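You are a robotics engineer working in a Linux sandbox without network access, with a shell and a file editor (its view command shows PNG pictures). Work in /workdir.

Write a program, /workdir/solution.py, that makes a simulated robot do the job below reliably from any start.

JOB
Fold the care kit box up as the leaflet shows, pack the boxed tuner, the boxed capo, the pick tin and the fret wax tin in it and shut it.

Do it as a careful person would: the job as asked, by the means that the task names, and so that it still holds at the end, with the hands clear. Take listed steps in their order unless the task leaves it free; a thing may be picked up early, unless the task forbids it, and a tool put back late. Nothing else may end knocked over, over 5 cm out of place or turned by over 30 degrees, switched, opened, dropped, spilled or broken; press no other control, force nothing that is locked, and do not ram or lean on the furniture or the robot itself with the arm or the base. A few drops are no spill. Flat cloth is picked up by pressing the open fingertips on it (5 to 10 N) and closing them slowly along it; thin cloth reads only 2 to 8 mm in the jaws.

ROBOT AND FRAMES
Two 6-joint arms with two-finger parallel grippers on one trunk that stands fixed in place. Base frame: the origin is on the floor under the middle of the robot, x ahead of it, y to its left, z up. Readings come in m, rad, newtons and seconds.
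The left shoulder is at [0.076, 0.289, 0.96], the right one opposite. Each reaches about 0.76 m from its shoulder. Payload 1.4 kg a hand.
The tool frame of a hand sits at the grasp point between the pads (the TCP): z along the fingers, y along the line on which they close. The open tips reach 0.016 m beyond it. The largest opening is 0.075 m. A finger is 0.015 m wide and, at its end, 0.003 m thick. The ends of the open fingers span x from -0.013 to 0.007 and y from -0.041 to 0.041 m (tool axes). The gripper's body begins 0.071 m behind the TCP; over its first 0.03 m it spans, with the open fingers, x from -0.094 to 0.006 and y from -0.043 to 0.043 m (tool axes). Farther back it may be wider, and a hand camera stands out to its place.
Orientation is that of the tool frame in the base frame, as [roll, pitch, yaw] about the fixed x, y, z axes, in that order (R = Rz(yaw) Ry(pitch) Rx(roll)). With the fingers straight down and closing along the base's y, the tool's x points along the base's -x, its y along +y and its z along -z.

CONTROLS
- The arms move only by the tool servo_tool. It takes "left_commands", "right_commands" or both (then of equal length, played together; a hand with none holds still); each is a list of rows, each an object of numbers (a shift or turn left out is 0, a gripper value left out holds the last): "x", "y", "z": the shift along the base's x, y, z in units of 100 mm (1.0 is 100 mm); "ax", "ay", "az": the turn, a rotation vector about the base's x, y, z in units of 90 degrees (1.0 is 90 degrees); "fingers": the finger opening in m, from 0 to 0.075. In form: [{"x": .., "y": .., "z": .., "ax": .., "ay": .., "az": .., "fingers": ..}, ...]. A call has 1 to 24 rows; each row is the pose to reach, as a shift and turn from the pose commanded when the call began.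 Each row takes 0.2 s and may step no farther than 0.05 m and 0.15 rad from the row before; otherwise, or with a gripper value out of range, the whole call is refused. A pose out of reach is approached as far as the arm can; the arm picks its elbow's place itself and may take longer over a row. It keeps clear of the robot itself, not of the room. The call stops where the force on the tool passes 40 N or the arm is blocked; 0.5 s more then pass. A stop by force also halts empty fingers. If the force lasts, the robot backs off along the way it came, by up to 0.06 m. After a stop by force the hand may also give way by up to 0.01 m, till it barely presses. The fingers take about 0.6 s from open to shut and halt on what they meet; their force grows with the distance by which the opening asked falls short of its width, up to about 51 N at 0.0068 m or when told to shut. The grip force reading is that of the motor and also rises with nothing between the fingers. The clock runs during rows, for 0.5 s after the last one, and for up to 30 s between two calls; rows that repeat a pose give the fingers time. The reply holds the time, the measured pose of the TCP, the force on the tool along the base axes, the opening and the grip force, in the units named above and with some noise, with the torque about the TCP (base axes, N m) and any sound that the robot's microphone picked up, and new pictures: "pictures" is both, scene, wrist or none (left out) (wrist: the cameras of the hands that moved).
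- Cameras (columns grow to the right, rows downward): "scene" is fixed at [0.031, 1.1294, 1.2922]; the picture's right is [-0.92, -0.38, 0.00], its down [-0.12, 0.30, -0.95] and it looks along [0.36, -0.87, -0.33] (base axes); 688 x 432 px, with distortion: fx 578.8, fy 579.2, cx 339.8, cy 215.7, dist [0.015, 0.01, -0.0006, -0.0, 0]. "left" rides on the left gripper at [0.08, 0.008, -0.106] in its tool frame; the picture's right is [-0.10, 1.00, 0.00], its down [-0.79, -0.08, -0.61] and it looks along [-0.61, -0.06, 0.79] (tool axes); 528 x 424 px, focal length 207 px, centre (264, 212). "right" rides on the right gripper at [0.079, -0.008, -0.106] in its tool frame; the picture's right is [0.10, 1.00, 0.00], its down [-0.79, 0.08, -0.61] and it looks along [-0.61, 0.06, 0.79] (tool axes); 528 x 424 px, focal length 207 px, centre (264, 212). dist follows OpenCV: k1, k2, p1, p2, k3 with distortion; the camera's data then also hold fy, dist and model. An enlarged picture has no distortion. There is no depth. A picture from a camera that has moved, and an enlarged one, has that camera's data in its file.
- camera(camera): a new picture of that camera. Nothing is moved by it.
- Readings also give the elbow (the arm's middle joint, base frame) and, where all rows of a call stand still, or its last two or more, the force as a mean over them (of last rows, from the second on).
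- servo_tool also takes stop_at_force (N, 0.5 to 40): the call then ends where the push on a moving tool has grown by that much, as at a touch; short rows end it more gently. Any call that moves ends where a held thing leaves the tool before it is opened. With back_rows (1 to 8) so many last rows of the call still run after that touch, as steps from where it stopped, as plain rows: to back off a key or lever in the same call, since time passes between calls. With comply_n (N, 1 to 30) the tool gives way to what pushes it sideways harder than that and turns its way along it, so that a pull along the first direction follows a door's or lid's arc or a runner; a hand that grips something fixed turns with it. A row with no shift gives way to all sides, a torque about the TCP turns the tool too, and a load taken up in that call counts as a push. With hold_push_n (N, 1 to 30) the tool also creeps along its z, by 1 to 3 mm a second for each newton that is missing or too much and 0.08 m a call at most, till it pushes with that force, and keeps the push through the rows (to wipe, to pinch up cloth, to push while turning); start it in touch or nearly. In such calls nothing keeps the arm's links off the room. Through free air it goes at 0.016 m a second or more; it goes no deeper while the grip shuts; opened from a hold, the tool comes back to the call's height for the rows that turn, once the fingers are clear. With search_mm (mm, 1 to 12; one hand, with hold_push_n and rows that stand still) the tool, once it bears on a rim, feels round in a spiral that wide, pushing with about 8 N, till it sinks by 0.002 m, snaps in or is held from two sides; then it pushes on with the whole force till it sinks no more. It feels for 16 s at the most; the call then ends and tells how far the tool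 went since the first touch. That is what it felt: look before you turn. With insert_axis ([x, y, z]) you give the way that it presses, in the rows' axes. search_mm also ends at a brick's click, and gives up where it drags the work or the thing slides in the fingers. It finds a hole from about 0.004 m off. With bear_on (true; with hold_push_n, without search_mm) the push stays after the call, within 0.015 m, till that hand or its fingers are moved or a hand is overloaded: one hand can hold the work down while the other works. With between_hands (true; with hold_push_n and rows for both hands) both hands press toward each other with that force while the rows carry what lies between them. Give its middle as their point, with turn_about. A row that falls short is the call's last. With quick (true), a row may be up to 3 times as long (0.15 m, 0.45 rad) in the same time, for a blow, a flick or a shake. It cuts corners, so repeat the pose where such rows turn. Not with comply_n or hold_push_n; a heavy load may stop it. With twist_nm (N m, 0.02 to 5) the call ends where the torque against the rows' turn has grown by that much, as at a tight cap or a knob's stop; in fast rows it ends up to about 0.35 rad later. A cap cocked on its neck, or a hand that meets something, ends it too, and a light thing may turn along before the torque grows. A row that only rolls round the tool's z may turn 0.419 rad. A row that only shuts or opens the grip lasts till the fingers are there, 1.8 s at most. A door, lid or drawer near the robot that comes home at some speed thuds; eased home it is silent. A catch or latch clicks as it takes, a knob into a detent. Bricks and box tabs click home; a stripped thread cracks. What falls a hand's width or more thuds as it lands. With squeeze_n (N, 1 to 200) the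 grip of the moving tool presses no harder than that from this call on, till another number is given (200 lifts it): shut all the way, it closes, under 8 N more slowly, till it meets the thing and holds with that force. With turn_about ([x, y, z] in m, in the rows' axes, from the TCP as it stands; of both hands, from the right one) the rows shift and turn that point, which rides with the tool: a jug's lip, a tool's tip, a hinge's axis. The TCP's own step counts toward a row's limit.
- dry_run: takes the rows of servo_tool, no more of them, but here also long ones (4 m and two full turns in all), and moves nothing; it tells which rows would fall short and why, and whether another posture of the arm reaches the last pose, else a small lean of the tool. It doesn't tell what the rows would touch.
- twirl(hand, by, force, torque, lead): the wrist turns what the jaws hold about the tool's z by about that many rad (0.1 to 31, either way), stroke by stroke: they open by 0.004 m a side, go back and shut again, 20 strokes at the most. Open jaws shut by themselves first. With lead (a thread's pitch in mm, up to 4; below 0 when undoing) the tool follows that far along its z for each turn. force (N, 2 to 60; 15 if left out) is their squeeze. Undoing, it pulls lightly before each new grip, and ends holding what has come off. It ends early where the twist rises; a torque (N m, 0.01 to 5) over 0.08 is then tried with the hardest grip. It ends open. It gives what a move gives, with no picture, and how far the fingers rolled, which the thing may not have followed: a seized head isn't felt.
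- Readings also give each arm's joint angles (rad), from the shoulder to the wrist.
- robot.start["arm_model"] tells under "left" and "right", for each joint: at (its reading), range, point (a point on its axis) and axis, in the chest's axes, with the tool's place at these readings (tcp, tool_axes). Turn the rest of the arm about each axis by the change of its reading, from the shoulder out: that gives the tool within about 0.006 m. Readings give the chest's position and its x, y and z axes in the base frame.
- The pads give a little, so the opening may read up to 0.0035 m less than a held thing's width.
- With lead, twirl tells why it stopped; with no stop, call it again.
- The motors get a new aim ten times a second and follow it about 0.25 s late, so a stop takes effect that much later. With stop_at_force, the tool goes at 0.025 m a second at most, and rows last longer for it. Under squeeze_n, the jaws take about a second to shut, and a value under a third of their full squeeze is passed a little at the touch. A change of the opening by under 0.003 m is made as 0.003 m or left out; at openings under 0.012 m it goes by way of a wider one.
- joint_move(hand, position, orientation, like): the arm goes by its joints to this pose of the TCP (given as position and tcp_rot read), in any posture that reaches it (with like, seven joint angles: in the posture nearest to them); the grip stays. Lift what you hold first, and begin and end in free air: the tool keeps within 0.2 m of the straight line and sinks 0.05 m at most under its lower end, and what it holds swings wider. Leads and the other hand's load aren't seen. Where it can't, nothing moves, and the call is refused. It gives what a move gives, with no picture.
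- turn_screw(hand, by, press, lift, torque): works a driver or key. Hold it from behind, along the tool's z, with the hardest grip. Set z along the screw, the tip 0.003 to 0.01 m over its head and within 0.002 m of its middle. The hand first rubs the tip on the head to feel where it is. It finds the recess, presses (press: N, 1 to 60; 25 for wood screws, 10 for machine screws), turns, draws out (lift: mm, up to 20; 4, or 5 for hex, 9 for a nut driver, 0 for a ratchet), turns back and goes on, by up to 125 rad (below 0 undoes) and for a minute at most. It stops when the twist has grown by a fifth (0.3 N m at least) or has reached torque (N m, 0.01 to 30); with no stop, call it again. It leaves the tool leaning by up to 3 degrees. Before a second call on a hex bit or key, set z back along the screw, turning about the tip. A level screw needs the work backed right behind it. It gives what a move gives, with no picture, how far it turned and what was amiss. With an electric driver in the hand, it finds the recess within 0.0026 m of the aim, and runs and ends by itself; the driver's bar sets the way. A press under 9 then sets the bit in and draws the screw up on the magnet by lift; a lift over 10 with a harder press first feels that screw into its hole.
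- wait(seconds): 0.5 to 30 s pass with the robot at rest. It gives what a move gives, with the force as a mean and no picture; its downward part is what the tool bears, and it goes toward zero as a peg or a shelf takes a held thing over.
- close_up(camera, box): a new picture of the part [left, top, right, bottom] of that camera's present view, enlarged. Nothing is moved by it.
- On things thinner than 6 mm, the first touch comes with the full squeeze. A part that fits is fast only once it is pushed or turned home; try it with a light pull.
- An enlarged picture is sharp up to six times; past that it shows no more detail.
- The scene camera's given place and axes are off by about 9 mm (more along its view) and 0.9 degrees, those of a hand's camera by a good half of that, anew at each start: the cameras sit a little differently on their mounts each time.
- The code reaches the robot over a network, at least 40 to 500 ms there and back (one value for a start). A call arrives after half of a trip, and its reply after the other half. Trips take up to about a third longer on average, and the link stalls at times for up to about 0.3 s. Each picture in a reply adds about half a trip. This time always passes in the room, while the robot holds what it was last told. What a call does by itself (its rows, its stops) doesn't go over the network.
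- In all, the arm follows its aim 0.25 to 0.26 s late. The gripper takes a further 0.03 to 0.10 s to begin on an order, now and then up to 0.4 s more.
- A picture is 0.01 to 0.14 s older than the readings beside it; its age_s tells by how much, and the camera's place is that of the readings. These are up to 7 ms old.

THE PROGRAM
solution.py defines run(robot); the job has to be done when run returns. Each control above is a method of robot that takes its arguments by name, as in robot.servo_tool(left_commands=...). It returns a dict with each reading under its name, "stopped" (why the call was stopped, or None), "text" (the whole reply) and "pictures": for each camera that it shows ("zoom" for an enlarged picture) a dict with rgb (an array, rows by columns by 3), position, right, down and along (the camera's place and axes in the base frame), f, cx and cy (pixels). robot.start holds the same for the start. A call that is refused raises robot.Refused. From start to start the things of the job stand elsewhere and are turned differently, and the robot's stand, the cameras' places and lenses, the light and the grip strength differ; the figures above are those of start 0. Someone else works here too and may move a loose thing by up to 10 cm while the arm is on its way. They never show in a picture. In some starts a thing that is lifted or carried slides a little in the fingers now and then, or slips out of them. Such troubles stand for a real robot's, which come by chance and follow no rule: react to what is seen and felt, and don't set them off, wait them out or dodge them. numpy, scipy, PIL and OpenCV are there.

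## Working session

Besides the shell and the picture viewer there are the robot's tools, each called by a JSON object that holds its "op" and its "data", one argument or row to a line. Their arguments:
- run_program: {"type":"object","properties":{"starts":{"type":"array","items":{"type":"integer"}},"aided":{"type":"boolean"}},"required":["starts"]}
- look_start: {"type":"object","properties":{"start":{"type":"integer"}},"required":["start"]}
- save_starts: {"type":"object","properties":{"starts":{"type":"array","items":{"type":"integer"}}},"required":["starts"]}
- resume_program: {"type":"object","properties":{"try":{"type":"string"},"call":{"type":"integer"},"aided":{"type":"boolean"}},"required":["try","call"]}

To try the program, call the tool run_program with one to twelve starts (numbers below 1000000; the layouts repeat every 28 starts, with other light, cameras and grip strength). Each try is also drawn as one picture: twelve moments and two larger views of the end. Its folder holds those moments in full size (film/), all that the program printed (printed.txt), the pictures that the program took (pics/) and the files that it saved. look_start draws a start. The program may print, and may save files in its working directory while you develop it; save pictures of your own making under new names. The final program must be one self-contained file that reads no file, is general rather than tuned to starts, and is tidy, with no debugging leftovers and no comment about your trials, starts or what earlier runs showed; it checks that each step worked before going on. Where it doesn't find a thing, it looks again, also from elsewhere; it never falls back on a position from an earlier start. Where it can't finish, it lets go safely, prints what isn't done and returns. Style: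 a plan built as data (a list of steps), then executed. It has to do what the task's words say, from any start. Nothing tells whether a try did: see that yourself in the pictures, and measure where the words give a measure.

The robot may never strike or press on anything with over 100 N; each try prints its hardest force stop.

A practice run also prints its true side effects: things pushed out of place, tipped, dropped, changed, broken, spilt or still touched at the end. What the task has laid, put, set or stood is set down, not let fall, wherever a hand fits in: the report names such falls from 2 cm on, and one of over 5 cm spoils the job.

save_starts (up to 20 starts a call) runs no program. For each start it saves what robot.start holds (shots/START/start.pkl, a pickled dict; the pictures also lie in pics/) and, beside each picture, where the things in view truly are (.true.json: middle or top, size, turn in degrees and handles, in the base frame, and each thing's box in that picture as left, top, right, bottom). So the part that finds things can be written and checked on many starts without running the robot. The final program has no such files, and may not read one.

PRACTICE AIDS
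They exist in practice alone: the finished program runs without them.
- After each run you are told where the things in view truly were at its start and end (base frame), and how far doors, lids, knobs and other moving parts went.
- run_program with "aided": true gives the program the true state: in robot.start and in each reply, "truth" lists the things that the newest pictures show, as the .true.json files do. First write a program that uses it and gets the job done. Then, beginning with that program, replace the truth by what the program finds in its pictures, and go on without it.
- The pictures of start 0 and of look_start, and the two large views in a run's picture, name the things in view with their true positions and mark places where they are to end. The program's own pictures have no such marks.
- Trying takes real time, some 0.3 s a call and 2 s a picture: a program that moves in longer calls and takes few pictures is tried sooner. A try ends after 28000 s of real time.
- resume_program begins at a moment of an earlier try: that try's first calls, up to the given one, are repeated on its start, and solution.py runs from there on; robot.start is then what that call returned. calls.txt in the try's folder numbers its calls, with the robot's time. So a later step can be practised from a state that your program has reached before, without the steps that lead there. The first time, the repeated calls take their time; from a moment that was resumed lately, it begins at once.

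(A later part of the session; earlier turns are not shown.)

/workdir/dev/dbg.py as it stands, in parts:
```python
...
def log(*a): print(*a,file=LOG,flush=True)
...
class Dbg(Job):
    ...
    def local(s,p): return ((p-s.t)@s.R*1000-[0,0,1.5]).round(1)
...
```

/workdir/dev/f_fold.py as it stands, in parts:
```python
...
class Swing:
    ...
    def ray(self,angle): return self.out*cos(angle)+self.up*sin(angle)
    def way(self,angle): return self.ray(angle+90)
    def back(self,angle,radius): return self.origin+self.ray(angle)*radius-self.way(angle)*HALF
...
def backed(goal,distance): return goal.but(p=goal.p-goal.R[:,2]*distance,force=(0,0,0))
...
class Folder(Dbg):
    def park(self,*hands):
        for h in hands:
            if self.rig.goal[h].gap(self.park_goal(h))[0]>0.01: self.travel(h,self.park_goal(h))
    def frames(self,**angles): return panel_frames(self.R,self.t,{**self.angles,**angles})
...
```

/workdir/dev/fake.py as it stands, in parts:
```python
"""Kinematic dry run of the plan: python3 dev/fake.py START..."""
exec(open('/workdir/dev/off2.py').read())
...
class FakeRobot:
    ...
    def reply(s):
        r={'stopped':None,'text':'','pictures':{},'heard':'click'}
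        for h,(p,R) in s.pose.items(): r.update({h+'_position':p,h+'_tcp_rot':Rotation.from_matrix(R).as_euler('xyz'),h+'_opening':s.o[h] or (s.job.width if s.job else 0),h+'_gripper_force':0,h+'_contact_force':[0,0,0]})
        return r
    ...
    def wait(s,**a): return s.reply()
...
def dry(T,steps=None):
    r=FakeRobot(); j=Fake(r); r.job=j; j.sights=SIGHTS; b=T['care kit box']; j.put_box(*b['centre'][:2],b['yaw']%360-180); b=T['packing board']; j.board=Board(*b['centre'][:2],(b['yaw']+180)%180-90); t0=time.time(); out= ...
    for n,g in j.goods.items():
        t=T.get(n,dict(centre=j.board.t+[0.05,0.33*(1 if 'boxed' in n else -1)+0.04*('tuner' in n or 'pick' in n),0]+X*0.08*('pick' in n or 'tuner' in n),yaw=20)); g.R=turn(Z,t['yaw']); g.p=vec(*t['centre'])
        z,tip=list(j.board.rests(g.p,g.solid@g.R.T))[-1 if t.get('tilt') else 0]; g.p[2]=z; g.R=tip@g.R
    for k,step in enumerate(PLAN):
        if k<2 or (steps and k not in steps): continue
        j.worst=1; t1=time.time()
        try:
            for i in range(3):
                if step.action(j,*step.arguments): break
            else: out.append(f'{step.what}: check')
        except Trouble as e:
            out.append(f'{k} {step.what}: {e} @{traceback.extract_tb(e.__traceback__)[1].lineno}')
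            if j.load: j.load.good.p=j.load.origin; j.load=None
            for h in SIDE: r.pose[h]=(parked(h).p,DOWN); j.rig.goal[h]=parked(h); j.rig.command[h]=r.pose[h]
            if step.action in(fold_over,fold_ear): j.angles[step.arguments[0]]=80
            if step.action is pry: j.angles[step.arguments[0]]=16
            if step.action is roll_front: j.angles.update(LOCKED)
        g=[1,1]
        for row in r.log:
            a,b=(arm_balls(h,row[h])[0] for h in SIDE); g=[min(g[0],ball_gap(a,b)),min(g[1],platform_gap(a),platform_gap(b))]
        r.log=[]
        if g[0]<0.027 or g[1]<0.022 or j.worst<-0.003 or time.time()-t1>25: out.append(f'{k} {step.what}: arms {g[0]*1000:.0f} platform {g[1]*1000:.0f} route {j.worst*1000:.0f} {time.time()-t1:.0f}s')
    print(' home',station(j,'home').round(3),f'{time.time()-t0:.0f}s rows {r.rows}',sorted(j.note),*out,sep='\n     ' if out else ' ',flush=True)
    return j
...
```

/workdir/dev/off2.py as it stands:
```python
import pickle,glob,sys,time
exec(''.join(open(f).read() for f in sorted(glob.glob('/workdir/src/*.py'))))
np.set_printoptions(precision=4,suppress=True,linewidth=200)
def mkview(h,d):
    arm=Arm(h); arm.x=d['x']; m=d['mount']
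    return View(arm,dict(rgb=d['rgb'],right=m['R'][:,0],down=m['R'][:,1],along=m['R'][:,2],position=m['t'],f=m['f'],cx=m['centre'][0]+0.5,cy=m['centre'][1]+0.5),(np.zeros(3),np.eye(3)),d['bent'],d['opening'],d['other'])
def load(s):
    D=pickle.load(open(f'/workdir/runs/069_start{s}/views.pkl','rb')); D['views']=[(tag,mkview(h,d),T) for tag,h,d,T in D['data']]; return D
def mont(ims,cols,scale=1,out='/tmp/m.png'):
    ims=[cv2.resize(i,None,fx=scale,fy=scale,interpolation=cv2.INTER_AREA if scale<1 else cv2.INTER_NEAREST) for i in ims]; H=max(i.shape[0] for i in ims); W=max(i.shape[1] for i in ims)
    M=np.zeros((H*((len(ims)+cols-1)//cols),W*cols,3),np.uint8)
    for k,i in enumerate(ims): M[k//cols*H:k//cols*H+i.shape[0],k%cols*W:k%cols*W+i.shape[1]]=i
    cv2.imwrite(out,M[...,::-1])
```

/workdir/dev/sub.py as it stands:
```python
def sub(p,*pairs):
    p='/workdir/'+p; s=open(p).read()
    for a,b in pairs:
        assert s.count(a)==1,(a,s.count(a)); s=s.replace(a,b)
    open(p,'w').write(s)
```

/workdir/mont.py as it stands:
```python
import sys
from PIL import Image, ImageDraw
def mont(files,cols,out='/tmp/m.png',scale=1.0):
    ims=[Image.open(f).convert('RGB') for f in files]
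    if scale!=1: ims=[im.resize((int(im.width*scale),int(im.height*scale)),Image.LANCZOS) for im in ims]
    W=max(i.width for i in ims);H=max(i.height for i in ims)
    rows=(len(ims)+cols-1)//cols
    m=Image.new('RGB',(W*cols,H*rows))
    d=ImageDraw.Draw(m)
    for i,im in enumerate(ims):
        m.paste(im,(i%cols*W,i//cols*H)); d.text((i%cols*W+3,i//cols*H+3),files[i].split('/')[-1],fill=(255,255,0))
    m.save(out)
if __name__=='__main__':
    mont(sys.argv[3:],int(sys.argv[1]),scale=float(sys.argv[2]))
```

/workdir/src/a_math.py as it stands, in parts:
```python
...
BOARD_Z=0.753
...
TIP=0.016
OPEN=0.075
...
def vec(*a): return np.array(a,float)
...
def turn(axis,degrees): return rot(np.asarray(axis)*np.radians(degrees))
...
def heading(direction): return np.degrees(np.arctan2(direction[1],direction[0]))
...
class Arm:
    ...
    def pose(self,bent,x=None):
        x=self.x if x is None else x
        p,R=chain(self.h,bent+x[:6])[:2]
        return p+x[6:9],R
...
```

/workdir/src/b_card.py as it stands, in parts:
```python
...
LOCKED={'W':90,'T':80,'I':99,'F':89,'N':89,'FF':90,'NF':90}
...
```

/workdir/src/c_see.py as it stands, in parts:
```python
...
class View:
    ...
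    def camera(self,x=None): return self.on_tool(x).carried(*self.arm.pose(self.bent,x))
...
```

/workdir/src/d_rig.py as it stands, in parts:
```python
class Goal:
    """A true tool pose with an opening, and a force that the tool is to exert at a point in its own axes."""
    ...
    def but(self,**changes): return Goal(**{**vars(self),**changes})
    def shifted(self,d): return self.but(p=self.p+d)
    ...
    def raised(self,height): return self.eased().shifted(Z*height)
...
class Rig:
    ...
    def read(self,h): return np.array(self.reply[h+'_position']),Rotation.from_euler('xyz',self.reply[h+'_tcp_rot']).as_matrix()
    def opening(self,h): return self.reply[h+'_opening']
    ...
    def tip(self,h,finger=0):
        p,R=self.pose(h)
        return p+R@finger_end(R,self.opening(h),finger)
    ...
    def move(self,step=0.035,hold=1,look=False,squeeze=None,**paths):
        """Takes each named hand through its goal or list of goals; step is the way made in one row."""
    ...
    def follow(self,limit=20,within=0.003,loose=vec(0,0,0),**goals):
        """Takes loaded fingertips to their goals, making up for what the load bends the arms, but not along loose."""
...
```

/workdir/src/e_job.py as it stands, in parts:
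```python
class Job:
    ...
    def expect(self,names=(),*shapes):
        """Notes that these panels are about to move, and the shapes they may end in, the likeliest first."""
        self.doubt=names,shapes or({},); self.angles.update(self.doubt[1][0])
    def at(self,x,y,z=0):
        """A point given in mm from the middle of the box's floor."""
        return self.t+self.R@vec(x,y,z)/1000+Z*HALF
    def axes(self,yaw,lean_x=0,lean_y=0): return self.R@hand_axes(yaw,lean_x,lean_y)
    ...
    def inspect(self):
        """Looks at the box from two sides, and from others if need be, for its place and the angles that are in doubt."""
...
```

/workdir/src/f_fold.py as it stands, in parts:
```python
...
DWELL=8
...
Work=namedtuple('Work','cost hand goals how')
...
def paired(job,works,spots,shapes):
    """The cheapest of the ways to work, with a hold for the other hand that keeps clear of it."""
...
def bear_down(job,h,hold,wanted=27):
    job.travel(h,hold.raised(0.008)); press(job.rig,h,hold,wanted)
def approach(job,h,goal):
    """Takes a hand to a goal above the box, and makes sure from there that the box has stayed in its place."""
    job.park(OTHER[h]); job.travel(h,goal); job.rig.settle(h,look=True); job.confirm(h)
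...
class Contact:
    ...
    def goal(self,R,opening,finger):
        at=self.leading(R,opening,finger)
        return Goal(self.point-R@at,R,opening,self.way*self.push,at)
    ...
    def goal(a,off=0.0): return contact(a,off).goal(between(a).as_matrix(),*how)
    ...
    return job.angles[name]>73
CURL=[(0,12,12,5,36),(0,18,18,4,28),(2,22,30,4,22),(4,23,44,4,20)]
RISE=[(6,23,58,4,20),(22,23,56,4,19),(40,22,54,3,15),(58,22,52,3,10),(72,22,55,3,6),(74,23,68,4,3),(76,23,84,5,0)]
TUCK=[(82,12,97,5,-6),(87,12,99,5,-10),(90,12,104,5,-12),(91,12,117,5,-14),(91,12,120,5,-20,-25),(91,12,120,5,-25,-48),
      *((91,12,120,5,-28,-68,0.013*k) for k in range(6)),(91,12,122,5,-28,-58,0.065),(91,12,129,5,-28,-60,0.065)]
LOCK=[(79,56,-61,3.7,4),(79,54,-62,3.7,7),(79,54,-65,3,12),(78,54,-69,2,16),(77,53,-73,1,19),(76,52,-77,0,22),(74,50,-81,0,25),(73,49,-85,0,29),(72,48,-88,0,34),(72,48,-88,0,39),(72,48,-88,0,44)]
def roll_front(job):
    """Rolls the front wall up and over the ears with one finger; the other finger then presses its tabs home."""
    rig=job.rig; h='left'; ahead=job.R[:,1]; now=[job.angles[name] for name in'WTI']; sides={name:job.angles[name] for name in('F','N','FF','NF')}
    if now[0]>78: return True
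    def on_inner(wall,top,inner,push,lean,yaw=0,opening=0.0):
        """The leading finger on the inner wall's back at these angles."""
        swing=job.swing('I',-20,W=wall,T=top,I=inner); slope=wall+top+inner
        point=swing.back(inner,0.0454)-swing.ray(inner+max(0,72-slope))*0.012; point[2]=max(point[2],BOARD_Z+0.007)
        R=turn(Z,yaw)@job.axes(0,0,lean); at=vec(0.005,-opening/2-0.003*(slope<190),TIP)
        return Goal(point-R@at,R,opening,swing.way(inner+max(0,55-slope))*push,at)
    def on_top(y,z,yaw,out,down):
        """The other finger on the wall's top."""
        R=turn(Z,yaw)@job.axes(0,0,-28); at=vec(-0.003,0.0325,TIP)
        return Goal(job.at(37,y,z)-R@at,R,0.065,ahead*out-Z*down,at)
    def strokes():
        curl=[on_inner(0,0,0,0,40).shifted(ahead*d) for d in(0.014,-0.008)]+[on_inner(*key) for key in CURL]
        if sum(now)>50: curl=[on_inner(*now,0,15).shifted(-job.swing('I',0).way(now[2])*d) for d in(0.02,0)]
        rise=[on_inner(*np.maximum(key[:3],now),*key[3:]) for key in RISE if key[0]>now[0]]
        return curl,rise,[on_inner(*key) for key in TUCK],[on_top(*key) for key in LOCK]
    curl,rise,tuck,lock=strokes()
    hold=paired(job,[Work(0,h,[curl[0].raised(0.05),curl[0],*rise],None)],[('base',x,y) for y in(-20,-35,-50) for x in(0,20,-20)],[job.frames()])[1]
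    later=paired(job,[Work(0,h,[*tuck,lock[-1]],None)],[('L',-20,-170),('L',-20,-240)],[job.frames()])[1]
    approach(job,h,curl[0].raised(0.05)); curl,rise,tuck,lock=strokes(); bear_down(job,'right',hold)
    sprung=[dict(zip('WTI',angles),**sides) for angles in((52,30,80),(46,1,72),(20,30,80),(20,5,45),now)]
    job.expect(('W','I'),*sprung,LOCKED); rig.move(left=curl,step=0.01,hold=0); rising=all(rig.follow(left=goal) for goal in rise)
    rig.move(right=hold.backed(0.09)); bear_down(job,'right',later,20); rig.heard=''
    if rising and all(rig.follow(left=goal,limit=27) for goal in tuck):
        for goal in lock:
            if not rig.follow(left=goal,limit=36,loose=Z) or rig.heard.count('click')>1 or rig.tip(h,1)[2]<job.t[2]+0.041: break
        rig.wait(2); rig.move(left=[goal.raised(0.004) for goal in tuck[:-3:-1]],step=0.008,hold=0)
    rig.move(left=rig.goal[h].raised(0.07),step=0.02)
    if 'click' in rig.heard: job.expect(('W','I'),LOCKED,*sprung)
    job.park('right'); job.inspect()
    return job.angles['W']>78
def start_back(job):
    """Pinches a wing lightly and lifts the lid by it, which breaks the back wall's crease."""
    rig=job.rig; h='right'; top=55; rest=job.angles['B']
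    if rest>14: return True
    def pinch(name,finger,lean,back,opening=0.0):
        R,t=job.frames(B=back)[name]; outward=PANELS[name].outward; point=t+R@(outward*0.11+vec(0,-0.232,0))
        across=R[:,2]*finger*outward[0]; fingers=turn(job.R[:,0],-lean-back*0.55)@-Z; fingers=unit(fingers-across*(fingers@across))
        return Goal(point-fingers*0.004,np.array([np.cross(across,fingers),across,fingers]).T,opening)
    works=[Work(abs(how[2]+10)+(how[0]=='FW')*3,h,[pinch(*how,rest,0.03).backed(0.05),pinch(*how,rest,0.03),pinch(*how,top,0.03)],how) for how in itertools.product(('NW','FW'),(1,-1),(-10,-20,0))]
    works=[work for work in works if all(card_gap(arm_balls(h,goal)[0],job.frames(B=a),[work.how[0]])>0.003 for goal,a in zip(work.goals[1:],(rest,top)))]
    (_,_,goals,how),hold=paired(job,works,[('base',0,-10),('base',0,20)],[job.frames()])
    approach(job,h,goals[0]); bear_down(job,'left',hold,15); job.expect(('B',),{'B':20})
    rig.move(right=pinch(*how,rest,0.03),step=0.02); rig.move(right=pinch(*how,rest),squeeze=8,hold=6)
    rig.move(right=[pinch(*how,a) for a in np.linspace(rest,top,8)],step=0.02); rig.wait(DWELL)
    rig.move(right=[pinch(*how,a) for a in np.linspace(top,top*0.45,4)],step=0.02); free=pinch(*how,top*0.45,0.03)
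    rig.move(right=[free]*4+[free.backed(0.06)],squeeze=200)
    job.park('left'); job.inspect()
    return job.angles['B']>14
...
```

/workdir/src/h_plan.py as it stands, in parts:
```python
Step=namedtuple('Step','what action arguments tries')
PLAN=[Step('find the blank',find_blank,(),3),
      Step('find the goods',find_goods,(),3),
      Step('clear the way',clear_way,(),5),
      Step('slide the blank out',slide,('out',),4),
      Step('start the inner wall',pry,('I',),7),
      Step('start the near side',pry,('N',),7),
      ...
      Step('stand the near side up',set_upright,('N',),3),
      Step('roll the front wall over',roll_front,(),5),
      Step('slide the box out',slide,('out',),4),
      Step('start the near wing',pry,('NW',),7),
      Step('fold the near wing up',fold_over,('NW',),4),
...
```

```bash
cd /workdir && cp -r src dev/src_v2 && python3 - <<'E'
exec(open('/workdir/dev/sub.py').read())
s=open('src/f_fold.py').read()
a=s.index("CURL=["); b=s.index("def start_back")
s=s[:a]+'''CURL=[(0,12,12,5,36),(0,18,18,4,28),(2,22,30,4,22),(4,23,44,4,20)]
RISE=[(6,23,58,4,20),(22,23,56,4,19),(40,22,54,3,15),(58,22,52,3,10),(72,22,55,3,6),(74,23,68,4,3),(76,23,84,5,0),(82,12,97,5,-3),(87,12,99,5,-6),(90,12,104,5,-6),(91,12,117,5,-6)]
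FRONT_HOLDS=[('base',x,y) for y in(-20,-35,-50) for x in(0,20,-20)]
def roll_front(job):
    """Rolls the front wall up and the inner wall over the ears with a fingertip; they spring back part of the way."""
    rig=job.rig; h='left'; ahead=job.R[:,1]; now=[job.angles[name] for name in'WTI']; sides={name:job.angles[name] for name in('F','N','FF','NF')}
    def rolled(): return job.angles['W']>35 and job.angles['T']+job.angles['I']>58
    if rolled(): return True
    def on_inner(wall,top,inner,push,lean):
        """The closed fingers on the inner wall's back at these angles."""
        wall,inner=max(wall,now[0]),max(inner,now[2]+(inner-25)*0.85)
        swing=job.swing('I',-20,W=wall,T=top,I=inner); slope=wall+top+inner
        point=swing.back(inner,0.0454)-swing.ray(inner+max(0,72-slope))*0.013; point[2]=max(point[2],BOARD_Z+0.007)
        R=job.axes(0,0,lean); at=vec(0.005,-0.003*(slope<190),TIP)
        return Goal(point-R@at,R,0.0,swing.way(inner+max(0,55-slope))*push,at)
    def strokes():
        curl=[on_inner(0,0,0,0,40).shifted(ahead*d) for d in(0.014,-0.008)]+[on_inner(*key) for key in CURL]
        if now[0]>8: curl=[on_inner(*now[:2],25,0,20).shifted(-job.swing('I',0).way(now[2])*d) for d in(0.02,0)]
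        return curl,[on_inner(*key) for key in RISE if key[0]>now[0]]
    curl,rise=strokes(); hold=paired(job,[Work(0,h,[curl[0].raised(0.05),curl[0],*rise],None)],FRONT_HOLDS,[job.frames()])[1]
    approach(job,h,curl[0].raised(0.05)); curl,rise=strokes(); bear_down(job,'right',hold)
    job.expect(('W','I'),*(dict(zip('WTI',angles),**sides) for angles in((50,3,70),(52,30,80),(20,30,80),(20,5,45),now)))
    rig.move(left=curl,step=0.01,hold=0)
    if all(rig.follow(left=goal,limit=22) for goal in rise): rig.wait(DWELL)
    rig.move(left=[rig.goal[h].raised(0.02),rig.goal[h].raised(0.07).shifted(ahead*0.02)],step=0.02)
    job.park('right'); job.inspect()
    return rolled()
PINCH=[(32,40,76),(32,42,60),(32,44,46),(30,47,35),(26,53,27),(23,60,23)]
def lock_front(job):
    """One finger stands the front wall up, and the other closes on the inner wall till its tabs click into the floor."""
    rig=job.rig; h='left'; ahead=job.R[:,1]; now={name:job.angles[name] for name in('W','T','I','F','N','FF','NF')}; rest=now['W']
    if rest>78: return True
    def raising(wall,off=0.0):
        swing=job.swing('W',0); R=job.axes(0,0,np.interp(wall,(45,90),(50,46))); at=vec(-0.003,OPEN/2,TIP)
        return Goal(swing.back(wall,0.032)-swing.way(wall)*off-R@at,R,OPEN,swing.way(wall)*(wall-rest)*0.1,at)
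    def pinching(outer,y,z):
        span=vec(78-y,z-outer)/1000; R=job.axes(0,0,heading(span)); opening=np.linalg.norm(span); at=vec(-0.003,opening/2,TIP)
        return Goal(job.at(0,78,outer)-R@at,R,opening,-ahead*3-Z*np.interp(z,(35,60),(4,0)),at)
    def strokes(): return [raising(rest,0.008).backed(0.04),raising(rest,0.008)]+[raising(a) for a in np.linspace(rest,90,5)],[pinching(*key) for key in PINCH]
    rise,pinch=strokes(); hold=paired(job,[Work(0,h,rise[::2]+pinch[::2]+[pinch[-1].raised(0.06)],None)],FRONT_HOLDS[::-1],[job.frames()])[1]
    approach(job,h,rise[0].raised(0.02)); rise,pinch=strokes(); bear_down(job,'right',hold,20)
    sprung=[now,{**now,'W':52,'T':30,'I':80},{**now,'W':52,'T':55,'I':70}]; job.expect(('W','I'),*sprung,LOCKED); rig.heard=''
    rig.move(left=rise,step=0.012,hold=0)
    if all(rig.follow(left=goal,limit=27,loose=Z) for goal in rise[-1:]+pinch):
        shut=pinching(23,69,23).but(opening=0.0); rig.move(left=shut,squeeze=40,hold=6,look=True)
        for down in(10,20,30):
            if 'click' not in rig.heard: rig.move(left=shut.but(force=-Z*down),step=0.005,hold=3,look=True)
        rig.wait(2)
    free=Goal(*rig.pose(h),0.05); rig.move(left=[free]*3+[free.raised(0.06)],step=0.02,squeeze=200)
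    if 'click' in rig.heard: job.expect(('W','I'),LOCKED,*sprung)
    job.park('right'); job.inspect()
    return job.angles['W']>78
'''+s[b:]
open('src/f_fold.py','w').write(s)
sub('src/h_plan.py',("      Step('roll the front wall over',roll_front,(),5),\n","      Step('roll the front wall over',roll_front,(),5),\n      Step('lock the front wall',lock_front,(),4),\n"))
sub('dev/fake.py',("if step.action is roll_front: j.angles.update(LOCKED)","if step.action is lock_front: j.angles.update(LOCKED)"))
E
tail -8 dev/fake.py | cut -c1-200; export OMP_NUM_THREADS=1 OPENBLAS_NUM_THREADS=1; time python3 dev/fake.py 2
```

```text
        for row in r.log:
            a,b=(arm_balls(h,row[h])[0] for h in SIDE); g=[min(g[0],ball_gap(a,b)),min(g[1],platform_gap(a),platform_gap(b))]
        r.log=[]
        if g[0]<0.027 or g[1]<0.022 or j.worst<-0.003 or time.time()-t1>25: out.append(f'{k} {step.what}: arms {g[0]*1000:.0f} platform {g[1]*1000:.0f} route {j.worst*1000:.0f} {time.time()-t1:.0f}s')
    print(' home',station(j,'home').round(3),f'{time.time()-t0:.0f}s rows {r.rows}',sorted(j.note),*out,sep='\n     ' if out else ' ',flush=True)
    return j
if __name__=='__main__':
    for n in sys.argv[1:]: print(n,end=''); dry(layout(int(n)))
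2 home
     [0.402 0.03  1.   ]
     27s rows 4507
     [' capo:lc18', 'k tin:rc25S', 'k tin:rc6', 'tuner:lc19S', 'tuner:lc3', 'x tin:rc14']
     16 roll the front wall over: the two hands cannot reach it together @967
real	0m27.107s
user	0m26.938s
sys	0m0.088s
```

```bash
cd /workdir && python3 - <<'E'
exec(open('/workdir/dev/sub.py').read())
sub('src/f_fold.py',("(74,23,68,4,3),(76,23,84,5,0),(82,12,97,5,-3),(87,12,99,5,-6),(90,12,104,5,-6),(91,12,117,5,-6)]","(74,23,68,4,4),(76,23,84,5,3),(82,12,97,5,3),(87,12,99,5,3),(90,12,104,5,3),(91,12,117,5,3)]"))
E
export OMP_NUM_THREADS=1 OPENBLAS_NUM_THREADS=1; python3 dev/fake.py 2 &  python3 dev/fake.py 5; wait; ./mk "CHEAT=False;FWATCH='W T I';STOP=18" 089_start2 16 089_start5 16 089_start10 16
```

```text
5 home [0.4  0.03 1.  ] 25s rows 4377 [' capo:lc12', 'k tin:rc23S', 'k tin:rc5', 'tuner:lc6', 'x tin:rc22S', 'x tin:rc5']
2 home [0.402 0.03  1.   ] 27s rows 4673 [' capo:lc18', 'k tin:rc25S', 'k tin:rc6', 'tuner:lc19S', 'tuner:lc3', 'x tin:rc14']resume 089_start2 call 320
resume 089_start5 call 314
resume 089_start10 call 292
```

{"op": "resume_program", "data": {
  "try": "089_start2",
  "call": 320,
  "aided": true
}}

```text
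start 2: the program ran to its end; ended at 1298 s after 225 calls; force stops 1, the hardest at 40 N; side effects: none; picture: runs/090_start2/film.png
truly, at the start (base frame, m): care kit box middle [0.434, -0.042, 0.754], turned -179.0 degrees; boxed tuner middle [0.517, 0.292, 0.764], turned -43.0 degrees; care kit box inside top [0.435, -0.044, 0.756], turned -179.0 degrees; boxed capo middle [0.418, 0.317, 0.758], turned -43.0 degrees; pick tin middle [0.567, -0.355, 0.761], turned 9.0 degrees; fret wax tin middle [0.496, -0.499, 0.755], turned 2.0 degrees; care kit box right back ear middle [0.325, -0.143, 0.754], turned to 0.0 degrees (shut 90.0, open 0.0); care kit box right lid wing middle [0.336, -0.242, 0.754], turned to 0.0 degrees (shut 90.0, open 0.0); care kit box back wall middle [0.435, -0.143, 0.754], turned to -0.0 degrees (shut 90.0, open 0.0); care kit box lid middle [0.436, -0.238, 0.754], turned to 0.0 degrees (shut 90.0, open 0.0); packing board middle [0.435, -0.089, 0.746], turned -89.0 degrees; care kit box right side middle [0.324, -0.043, 0.754], turned to 0.0 degrees (shut 90.0, open 0.0); care kit box right front ear middle [0.323, 0.059, 0.754], turned to -0.0 degrees (shut 90.0, open 0.0); care kit box lid flap middle [0.437, -0.329, 0.754], turned to 0.0 degrees (shut 90.0, open 0.0); care kit box left lid wing middle [0.537, -0.24, 0.754], turned to 0.0 degrees (shut 90.0, open 0.0); care kit box left back ear middle [0.546, -0.141, 0.754], turned to 0.0 degrees (shut 90.0, open 0.0)
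truly, at the end (base frame, m): care kit box middle [0.387, 0.043, 0.754], turned -179.0 degrees; boxed tuner middle [0.337, 0.386, 0.751], turned 30.0 degrees; care kit box inside top [0.387, 0.041, 0.756], turned -179.0 degrees; boxed capo middle [0.418, 0.321, 0.757], turned -43.0 degrees; pick tin middle [0.434, -0.436, 0.761], turned -111.0 degrees; fret wax tin middle [0.494, -0.504, 0.749], turned 2.0 degrees; care kit box lid flap middle [0.392, -0.245, 0.755], turned to 0.1 degrees (shut 90.0, open 0.0); care kit box wall top middle [0.385, 0.149, 0.796], turned to 33.5 degrees (shut 90.0, open 0.0); care kit box inner wall middle [0.385, 0.127, 0.807], turned to 74.3 degrees (shut 90.0, open 0.0); care kit box right lid wing middle [0.29, -0.159, 0.755], turned to 0.2 degrees (shut 90.0, open 0.0); care kit box lid middle [0.391, -0.154, 0.755], turned to -0.1 degrees (shut 90.0, open 0.0); care kit box front wall middle [0.385, 0.134, 0.774], turned to 52.5 degrees (shut 90.0, open 0.0); care kit box right front ear middle [0.323, 0.119, 0.783], turned to 80.9 degrees (shut 90.0, open 0.0); care kit box left lid wing middle [0.491, -0.155, 0.755], turned to 0.2 degrees (shut 90.0, open 0.0); packing board middle [0.435, -0.088, 0.746], turned -89.0 degrees; care kit box back wall middle [0.389, -0.058, 0.755], turned to 0.1 degrees (shut 90.0, open 0.0)
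truly, parts that move: care kit box right back ear turns from 90 (shut) to 0 (open) degrees: 0 at the start, -0.4 to 142.7 on the way, 76.2 at the end; care kit box right lid wing turns from 90 (shut) to 0 (open) degrees: 0 at the start, 0 to 0.3 on the way, 0.2 at the end; care kit box back wall turns from 90 (shut) to 0 (open) degrees: -0 at the start, -0.5 to 0.3 on the way, 0.1 at the end; care kit box lid turns from 90 (shut) to 0 (open) degrees: 0 at the start, -0.1 to 0.2 on the way, -0.1 at the end; care kit box right side turns from 90 (shut) to 0 (open) degrees: 0 at the start, 0 to 134.3 on the way, 79.7 at the end; care kit box right front ear turns from 90 (shut) to 0 (open) degrees: -0 at the start, -1.3 to 136.9 on the way, 80.9 at the end; care kit box lid flap turns from 90 (shut) to 0 (open) degrees: 0 at the start, 0 to 0.2 on the way, 0.1 at the end; care kit box left lid wing turns from 90 (shut) to 0 (open) degrees: 0 at the start, 0 to 0.3 on the way, 0.2 at the end
lock the front wall: stopped in row 4 (left hand): the force on the tool passed its limit at 40 N (the readings are from after the stop); the commanded pose is now the measured one
lock the front wall: an arm fell short of its path
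FAILED 17 lock the front wall
steps 17 calls 543 291s ['lock the front wall x4']
```

```bash
cd /workdir && cut -c1-150 runs/090_start2/log.txt | grep -E '   f |TROUBLE|measure|^1|click' | sed -n '8,60p'; sed -n '/^17 lock/,/measure/p' runs/090_start2/log.txt | tail -22 | cut -c1-120 | head -14
```

```text
   f 354 l True W=78 T=11 I=96 want [-20.  55.  52.] is [-20.  51.  52.] [ 5. -3. 12.] [390.  33.] -178.0
   f 356 l True W=80 T=11 I=104 want [-20.  51.  48.] is [-20.  52.  47.] [0. 1. 8.] [390.  33.] -178.0
   f 361 l True W=82 T=10 I=110 want [-20.  47.  45.] is [-22.  49.  43.] [ 1. -0.  0.] [391.  33.] -178.0
   f 366 l True W=82 T=9 I=109 want [-20.  45.  41.] is [-22.  46.  42.] [1. 0. 4.] [391.  34.] -178.0
   f 368 l True W=85 T=9 I=116 want [-20.  48.  34.] is [-21.  47.  35.] [-1.  0.  6.] [391.  34.] -178.0
  376 measure True [-1, -2, 0] W=44/48 T=26/2 I=55/70 [391.0, 29.0, 2.0] WRONG
17 lock the front wall call 376 66s
   f 386 l True W=90 T=2 I=70 want [ 0. 78. 30.] is [-2. 77. 33.] [ 1.  3. -0.] [388.  29.] -178.0
   f 389 l True W=87 T=2 I=69 want [ 0. 78. 32.] is [ 2. 79. 33.] [-4.  1.  2.] [388.  28.] -178.0
   f 393 l True W=91 T=2 I=74 want [ 0. 78. 32.] is [ 2. 77. 34.] [ 5.  1. -1.] [388.  28.] -178.0
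   f 395 l True W=92 T=6 I=82 want [ 0. 78. 32.] is [ 1. 75. 40.] [-2.  5.  7.] [388.  28.] -178.0
   f 399 l True W=91 T=5 I=97 want [ 0. 78. 30.] is [ 1. 76. 42.] [ 3.  2. 16.] [388.  28.] -178.0
   f 401 l True W=91 T=12 I=112 want [ 0. 78. 26.] is [ 0. 76. 39.] [-2.  2. 14.] [388.  28.] -178.0
   f 404 l True W=90 T=13 I=121 want [ 0. 78. 23.] is [ 0. 75. 38.] [ 0.  1. 18.] [388.  28.] -178.0
  TROUBLE 408 Trouble('stopped in row 4 (left hand): the force on the tool passed its limit at 40 N (the readings are from after the stop); the comman
  416 measure True [-2, -2, 0] W=51/52 I=75/74 [390.0, 31.0, 2.0] 
   f 428 l True W=82 T=24 I=70 want [ 0. 78. 30.] is [-7. 80. 23.] [ 2.  3. -2.] [387.  30.] -178.0
   f 433 l True W=83 T=23 I=69 want [-0. 78. 32.] is [ 4. 78. 25.] [-3.  2.  2.] [387.  30.] -178.0
   f 438 l True W=85 T=24 I=70 want [-0. 78. 32.] is [ 1. 76. 24.] [ 4.  1. -3.] [387.  29.] -178.0
   f 442 l True W=89 T=25 I=85 want [-0. 78. 32.] is [-1. 76. 28.] [-2.  2.  3.] [387.  29.] -178.0
    # 444 servo l2 [379, 90, 807] F[-1, 1, 2] o32 stopped in row 1 (left hand): the held thing left the tool; the commanded pose is now the measured o
   f 446 l True W=88 T=30 I=95 want [-0. 78. 30.] is [ 0. 76. 31.] [-2.  0.  1.] [387.  29.] -178.0
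    # 448 servo l2 [379, 93, 805] F[-1, 0, 2] o25 stopped in row 2 (left hand): the held thing left the tool; the commanded pose is now the measured o
   f 450 l True W=89 T=33 I=106 want [-0. 78. 26.] is [ 1. 77. 31.] [-1. -0.  4.] [387.  29.] -179.0
   f 452 l True W=89 T=37 I=113 want [-0. 78. 23.] is [ 1. 76. 30.] [-4.  1. 10.] [387.  29.] -179.0
  TROUBLE 459 Trouble('an arm fell short of its path')
  466 measure True [-1, -3, 1] W=52/53 I=77/72 [390.0, 44.0, 1.0] 
   f 476 l True W=85 T=28 I=67 want [-0. 78. 30.] is [-1. 77. 31.] [-3.  3. -2.] [387.  45.] -179.0
   f 478 l True W=80 T=28 I=67 want [ 0. 78. 32.] is [ 1. 81. 34.] [-0.  2.  3.] [387.  45.] -179.0
   f 482 l True W=82 T=27 I=67 want [ 0. 78. 32.] is [ 2. 78. 32.] [ 5.  2. -2.] [387.  45.] -179.0
   f 485 l True W=87 T=28 I=72 want [ 0. 78. 32.] is [-0. 76. 35.] [1. 0. 1.] [387.  45.] -179.0
   f 488 l True W=90 T=27 I=88 want [ 0. 78. 30.] is [-1. 75. 35.] [-2.  1.  8.] [387.  45.] -179.0
   f 491 l True W=88 T=33 I=100 want [ 0. 78. 26.] is [-0. 75. 34.] [-1. -0. 10.] [387.  45.] -179.0
   f 494 l True W=89 T=42 I=109 want [ 0. 78. 23.] is [ 0. 76. 31.] [ 0. -2. 10.] [387.  45.] -179.0
  506 measure True [-1, -2, 1] W=49/52 T=48/33 I=60/74 [390.0, 45.0, 2.0] WRONG
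   f 515 l True W=89 T=28 I=68 want [-0. 78. 30.] is [-2. 77. 31.] [-3.  3. -1.] [387.  44.] -179.0
   f 518 l True W=87 T=28 I=67 want [ 0. 78. 32.] is [-0. 78. 32.] [-3.  1.  2.] [387.  44.] -179.0
   f 522 l True W=88 T=28 I=67 want [ 0. 78. 32.] is [ 2. 77. 32.] [-0.  2. -2.] [387.  44.] -179.0
   f 524 l True W=90 T=28 I=70 want [ 0. 78. 32.] is [ 1. 76. 35.] [-5.  2.  2.] [387.  44.] -179.0
   f 526 l True W=91 T=24 I=87 want [ 0. 78. 30.] is [ 1. 75. 38.] [-2.  5. 14.] [387.  44.] -179.0
   f 529 l True W=89 T=29 I=101 want [ 0. 78. 26.] is [ 0. 76. 34.] [ 3.  1. 16.] [387.  44.] -179.0
   f 531 l True W=89 T=36 I=110 want [ 0. 78. 23.] is [ 0. 76. 33.] [ 0.  0. 15.] [387.  44.] -179.0
  543 measure True [-1, -3, 0] W=51/52 I=66/74 NF=88/81 [391.0, 43.0, 1.0] WRONG
    # 387 servo l2 [381, 99, 825] F[-1, 2, 2] o58  
    # 388 servo l2 [380, 98, 824] F[-4, 1, 2] o58  
   f 389 l True W=87 T=2 I=69 want [ 0. 78. 32.] is [ 2. 79. 33.] [-4.  1.  2.] [388.  28.] -178.0
    # 390 servo l3 [381, 93, 819] F[-2, 3, -1] o45  
    # 391 servo l2 [381, 94, 819] F[-1, 2, -2] o45  
    # 392 servo l2 [380, 94, 819] F[5, 1, -1] o45  
   f 393 l True W=91 T=2 I=74 want [ 0. 78. 32.] is [ 2. 77. 34.] [ 5.  1. -1.] [388.  28.] -178.0
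    # 394 servo l3 [380, 90, 818] F[-2, 5, 7] o37  
   f 395 l True W=92 T=6 I=82 want [ 0. 78. 32.] is [ 1. 75. 40.] [-2.  5.  7.] [388.  28.] -178.0
    # 396 servo l3 [379, 87, 818] F[1, 5, 20] o32  
    # 397 servo l2 [379, 88, 817] F[1, 4, 17] o32  
    # 398 servo l2 [380, 88, 816] F[3, 2, 16] o32  
   f 399 l True W=91 T=5 I=97 want [ 0. 78. 30.] is [ 1. 76. 42.] [ 3.  2. 16.] [388.  28.] -178.0
    # 400 servo l2 [379, 90, 810] F[-2, 2, 14] o25  
```

```bash
cd /workdir && grep -E '# (40[3-9]|45[3-9]|49[5-9]|500|53[2-7]) ' runs/090_start2/log.txt | cut -c1-150; ls runs/090_start2/pics | grep left.png | tr '\n' ' ' | cut -c1-900; d=runs/090_start2; python3 mont.py 4 0.9 $d/x_386.jpg $d/x_393.jpg $d/x_399.jpg $d/x_404.jpg $d/x_494.jpg $(ls $d/pics/*left.png | grep -E '/(49[5-9]|50[0-2])_' | head -3)
```

```text
    # 403 servo l2 [378, 93, 808] F[0, 1, 18] o20  
    # 405 servo l7 [379, 96, 808] F[3, -2, 19] o15  
    # 406 servo l5 [377, 100, 806] F[1, -2, 26] o12  
    # 407 servo l5 [375, 101, 800] F[2, -2, 30] o10  
    # 408 servo l5 [378, 99, 805] F[1, 0, 15] o8 stopped in row 4 (left hand): the force on the tool passed its limit at 40 N (the readings are from a
    # 409 servo l9 [375, 101, 872] F[0, 0, -3] o18  
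    # 453 servo l7 [379, 101, 802] F[1, 0, 13] o9  
    # 454 servo l5 [379, 102, 800] F[2, -2, 18] o8  
    # 455 servo l5 [377, 104, 796] F[-2, -3, 28] o8  
    # 456 servo l5 [375, 104, 793] F[-2, -3, 37] o8  
    # 457 wait  
    # 458 servo l9 [378, 105, 855] F[1, 0, -2] o50  
    # 459 servo r24 [358, -354, 975] F[2, 0, -2] o75  
    # 495 servo l7 [379, 118, 799] F[-1, -4, 4] o8  
    # 496 servo l5 [379, 119, 798] F[1, -7, 15] o8  
    # 497 servo l5 [378, 119, 796] F[-2, -4, 26] o8  
    # 498 servo l5 [376, 120, 792] F[4, -5, 32] o8  
    # 499 wait  
    # 500 servo l9 [378, 118, 853] F[-2, -1, -2] o49  
    # 532 servo l7 [381, 114, 802] F[3, -2, 16] o8  
    # 533 servo l5 [381, 116, 800] F[-1, -3, 21] o8  
    # 534 servo l5 [378, 118, 796] F[0, -2, 27] o8  
    # 535 servo l5 [377, 118, 794] F[1, -3, 37] o8  
    # 536 wait  
    # 537 servo l8 [379, 117, 856] F[0, 0, -2] o50  
377_left.png 386_left.png 389_left.png 391_left.png 397_left.png 399_left.png 404_left.png 409_left.png 411_left.png 416_left.png 421_left.png 423_left.png 429_left.png 432_left.png 434_left.png 442_left.png 445_left.png 449_left.png 451_left.png 455_left.png 457_left.png 460_left.png 461_left.png 462_left.png 463_left.png 464_left.png 471_left.png 473_left.png 475_left.png 485_left.png 491_left.png 496_left.png 500_left.png 504_left.png 508_left.png 510_left.png 511_left.png 512_left.png 513_left.png 514_left.png 522_left.png 524_left.png 527_left.png 535_left.png 537_left.png 541_left.png 544_left.png 547_left.png 550_left.png 553_left.png 554_left.png 555_left.png 556_left.png 557_left.png 563_left.png 566_left.png 568_left.png 575_left.png 578_left.png 582_left.png 584_left.png 586_left.png 589_left.png 591_left.png 592_left.png 593_left.png 594_left.png 595_left.png 601_left.png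 604
```

View /tmp/m.png

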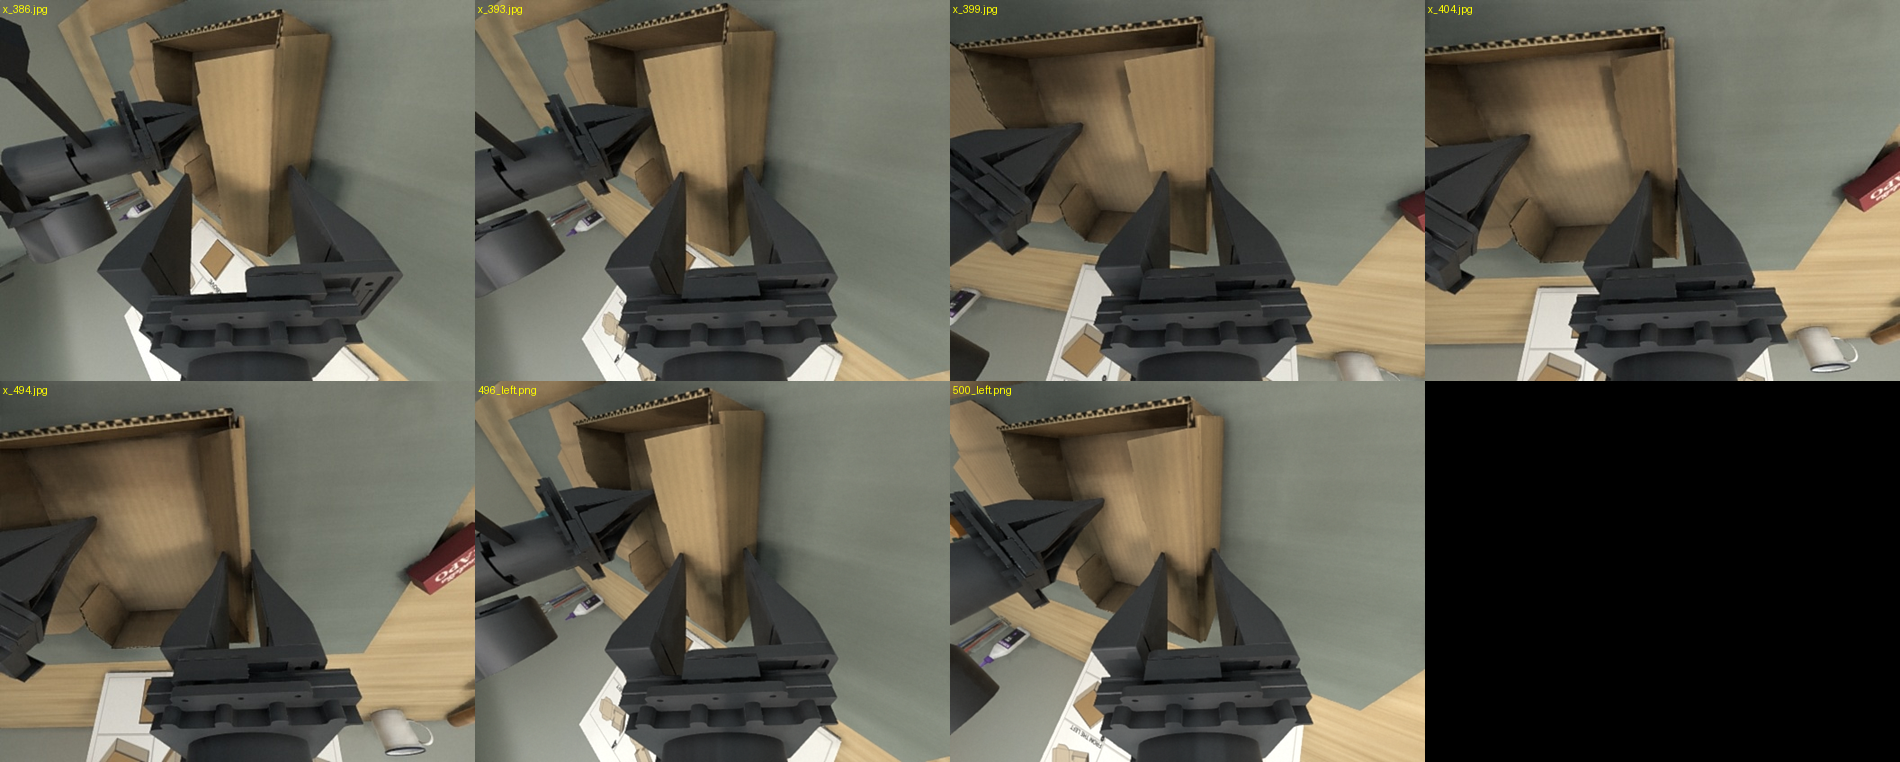

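```bash
cd /workdir && d=runs/090_start2; python3 - <<'E'
from PIL import Image
ims=[Image.open(f'/workdir/runs/090_start2/pics/{n}_left.png').convert('RGB').crop((200,0,360,300)).resize((480,900),Image.LANCZOS) for n in(510,511,512,514)]
m=Image.new('RGB',(1920,900))
for i,im in enumerate(ims): m.paste(im,(480*i,0))
m.save('/tmp/m.png')
E
grep -E '^(509|51[0-5]) ' $d/calls.txt; ls $d/pics | grep true | head -3
```

```text
509 1237.6 s servo_tool
510 1239.4 s servo_tool
511 1240.6 s servo_tool
512 1243.6 s servo_tool
513 1244.8 s servo_tool
514 1246.0 s servo_tool
515 1246.2 s camera
```

View /tmp/m.png

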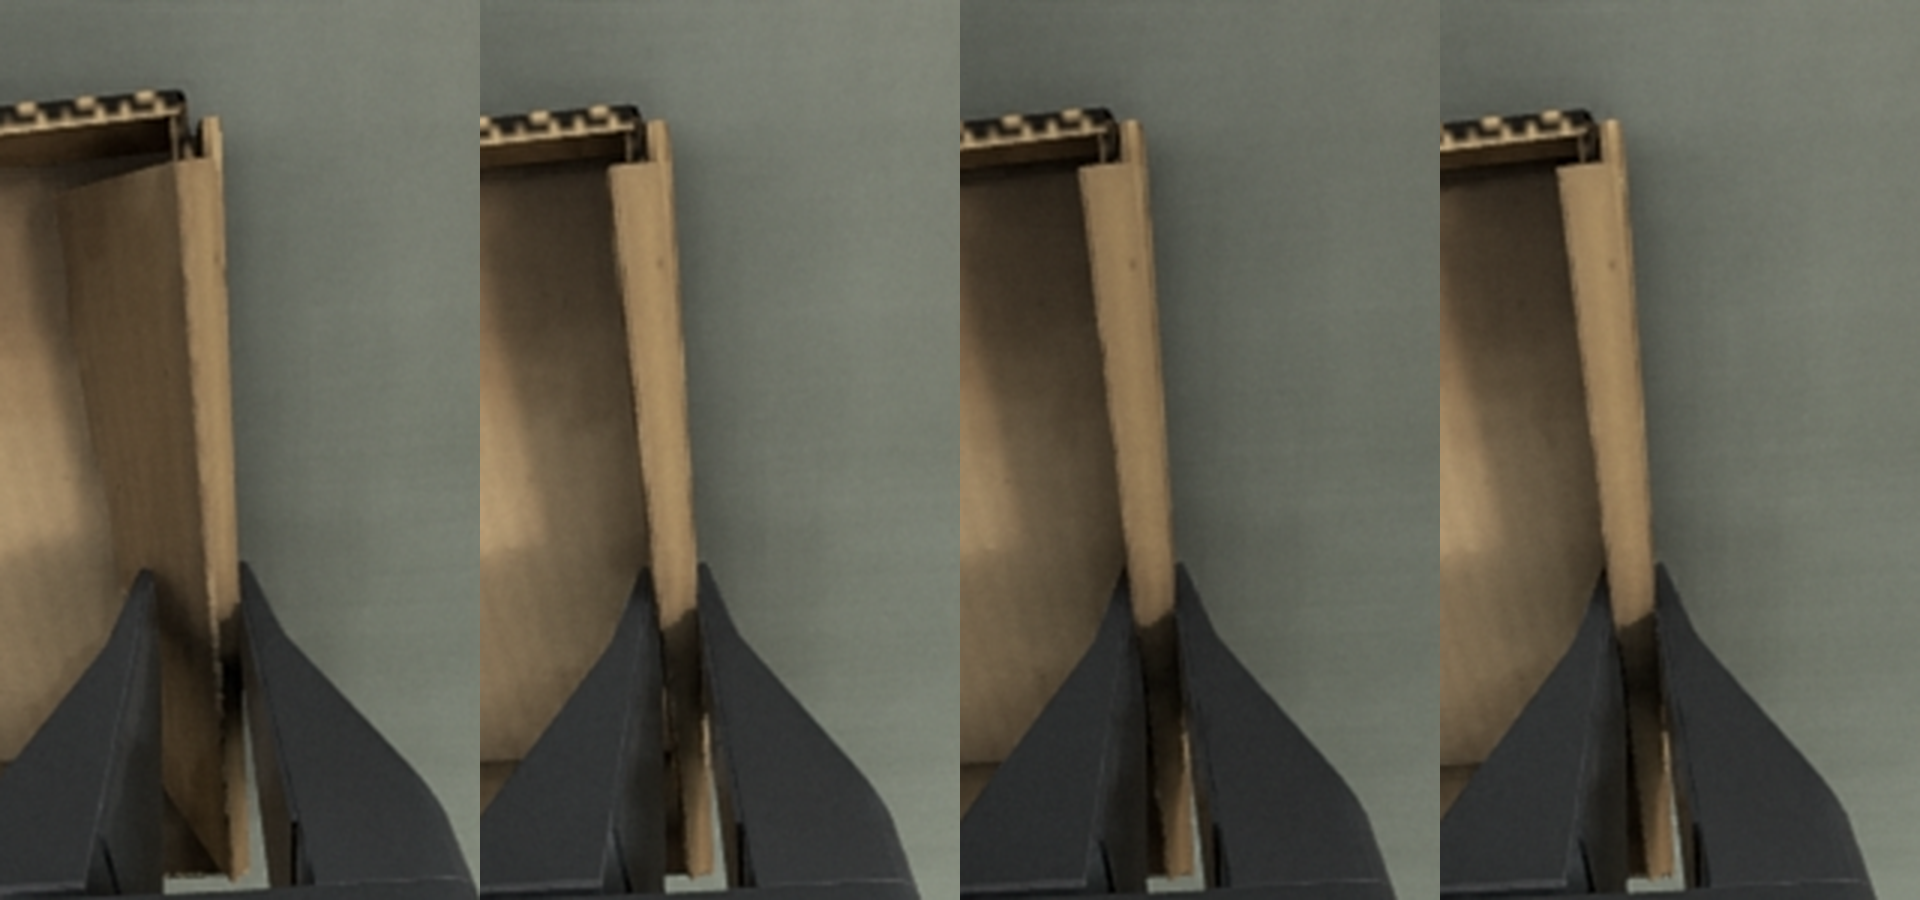

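```bash
cd /workdir && cat >> dev/dbg.py <<'E'
def say(job,tag,h='left',names='W T I',finger=0):
    r=job.spy.camera(camera=h); cv2.imwrite(f'x_{job.spy.n:03d}.jpg',np.asarray(r['pictures'][h]['rgb'])[...,::-1]); T=job.spy.T; rig=job.rig
    log('   s',job.spy.n,tag,*[f"{m}={T[m]['now']:.0f}" for m in names.split() if m in T],'tip',job.local(rig.tip(h,finger)).round(),np.round(rig.reply[h+'_contact_force']),f"o{rig.opening(h)*1000:.1f} g{rig.reply[h+'_gripper_force']:.0f}",rig.heard)
E
python3 - <<'E'
s=open('/workdir/src/f_fold.py').read()
a=s.index("def lock_front"); b=s.index("def start_back"); f=s[a:b]
i=f.index("    if all(rig.follow(left=goal,limit=27,loose=Z)"); j=f.index("    free=Goal(")
f=f[:i]+'''    rig.follow(left=rise[-1]); say(job,'risen')
    for goal in pinch:
        rig.move(left=goal,step=0.012,hold=2); say(job,'pinch',finger=1)
    shut=pinching(23,69,23).but(opening=0.0); rig.move(left=shut,squeeze=22,hold=6); say(job,'shut22')
    rig.move(left=shut.but(force=-Z*8),squeeze=50,hold=4); say(job,'shut50')
    def rocked(a,down,opening=0.0):
        R=turn(job.R[:,0],a)@shut.R; c=job.at(0,73,30)
        return Goal(c+turn(job.R[:,0],a)@(shut.p-c),R,opening,-Z*down)
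    for a in(6,12,18,24,12,0,-8):
        if 'click' in rig.heard: break
        rig.move(left=rocked(a,12),step=0.01,hold=3); say(job,f'rock{a}')
    for sq in(25,15,9,5):
        if 'click' in rig.heard: break
        rig.move(left=rocked(0,8),squeeze=sq,hold=6); say(job,f'sq{sq}')
'''+f[j:]
open('/workdir/dev/exp.py','w').write(f+"PLAN[17]=PLAN[17]._replace(action=lock_front,tries=2)\n")
E
./mk "$(cat dev/exp.py)
STOP=18" 090_start2 17
```

```text
resume 090_start2 call 376
```

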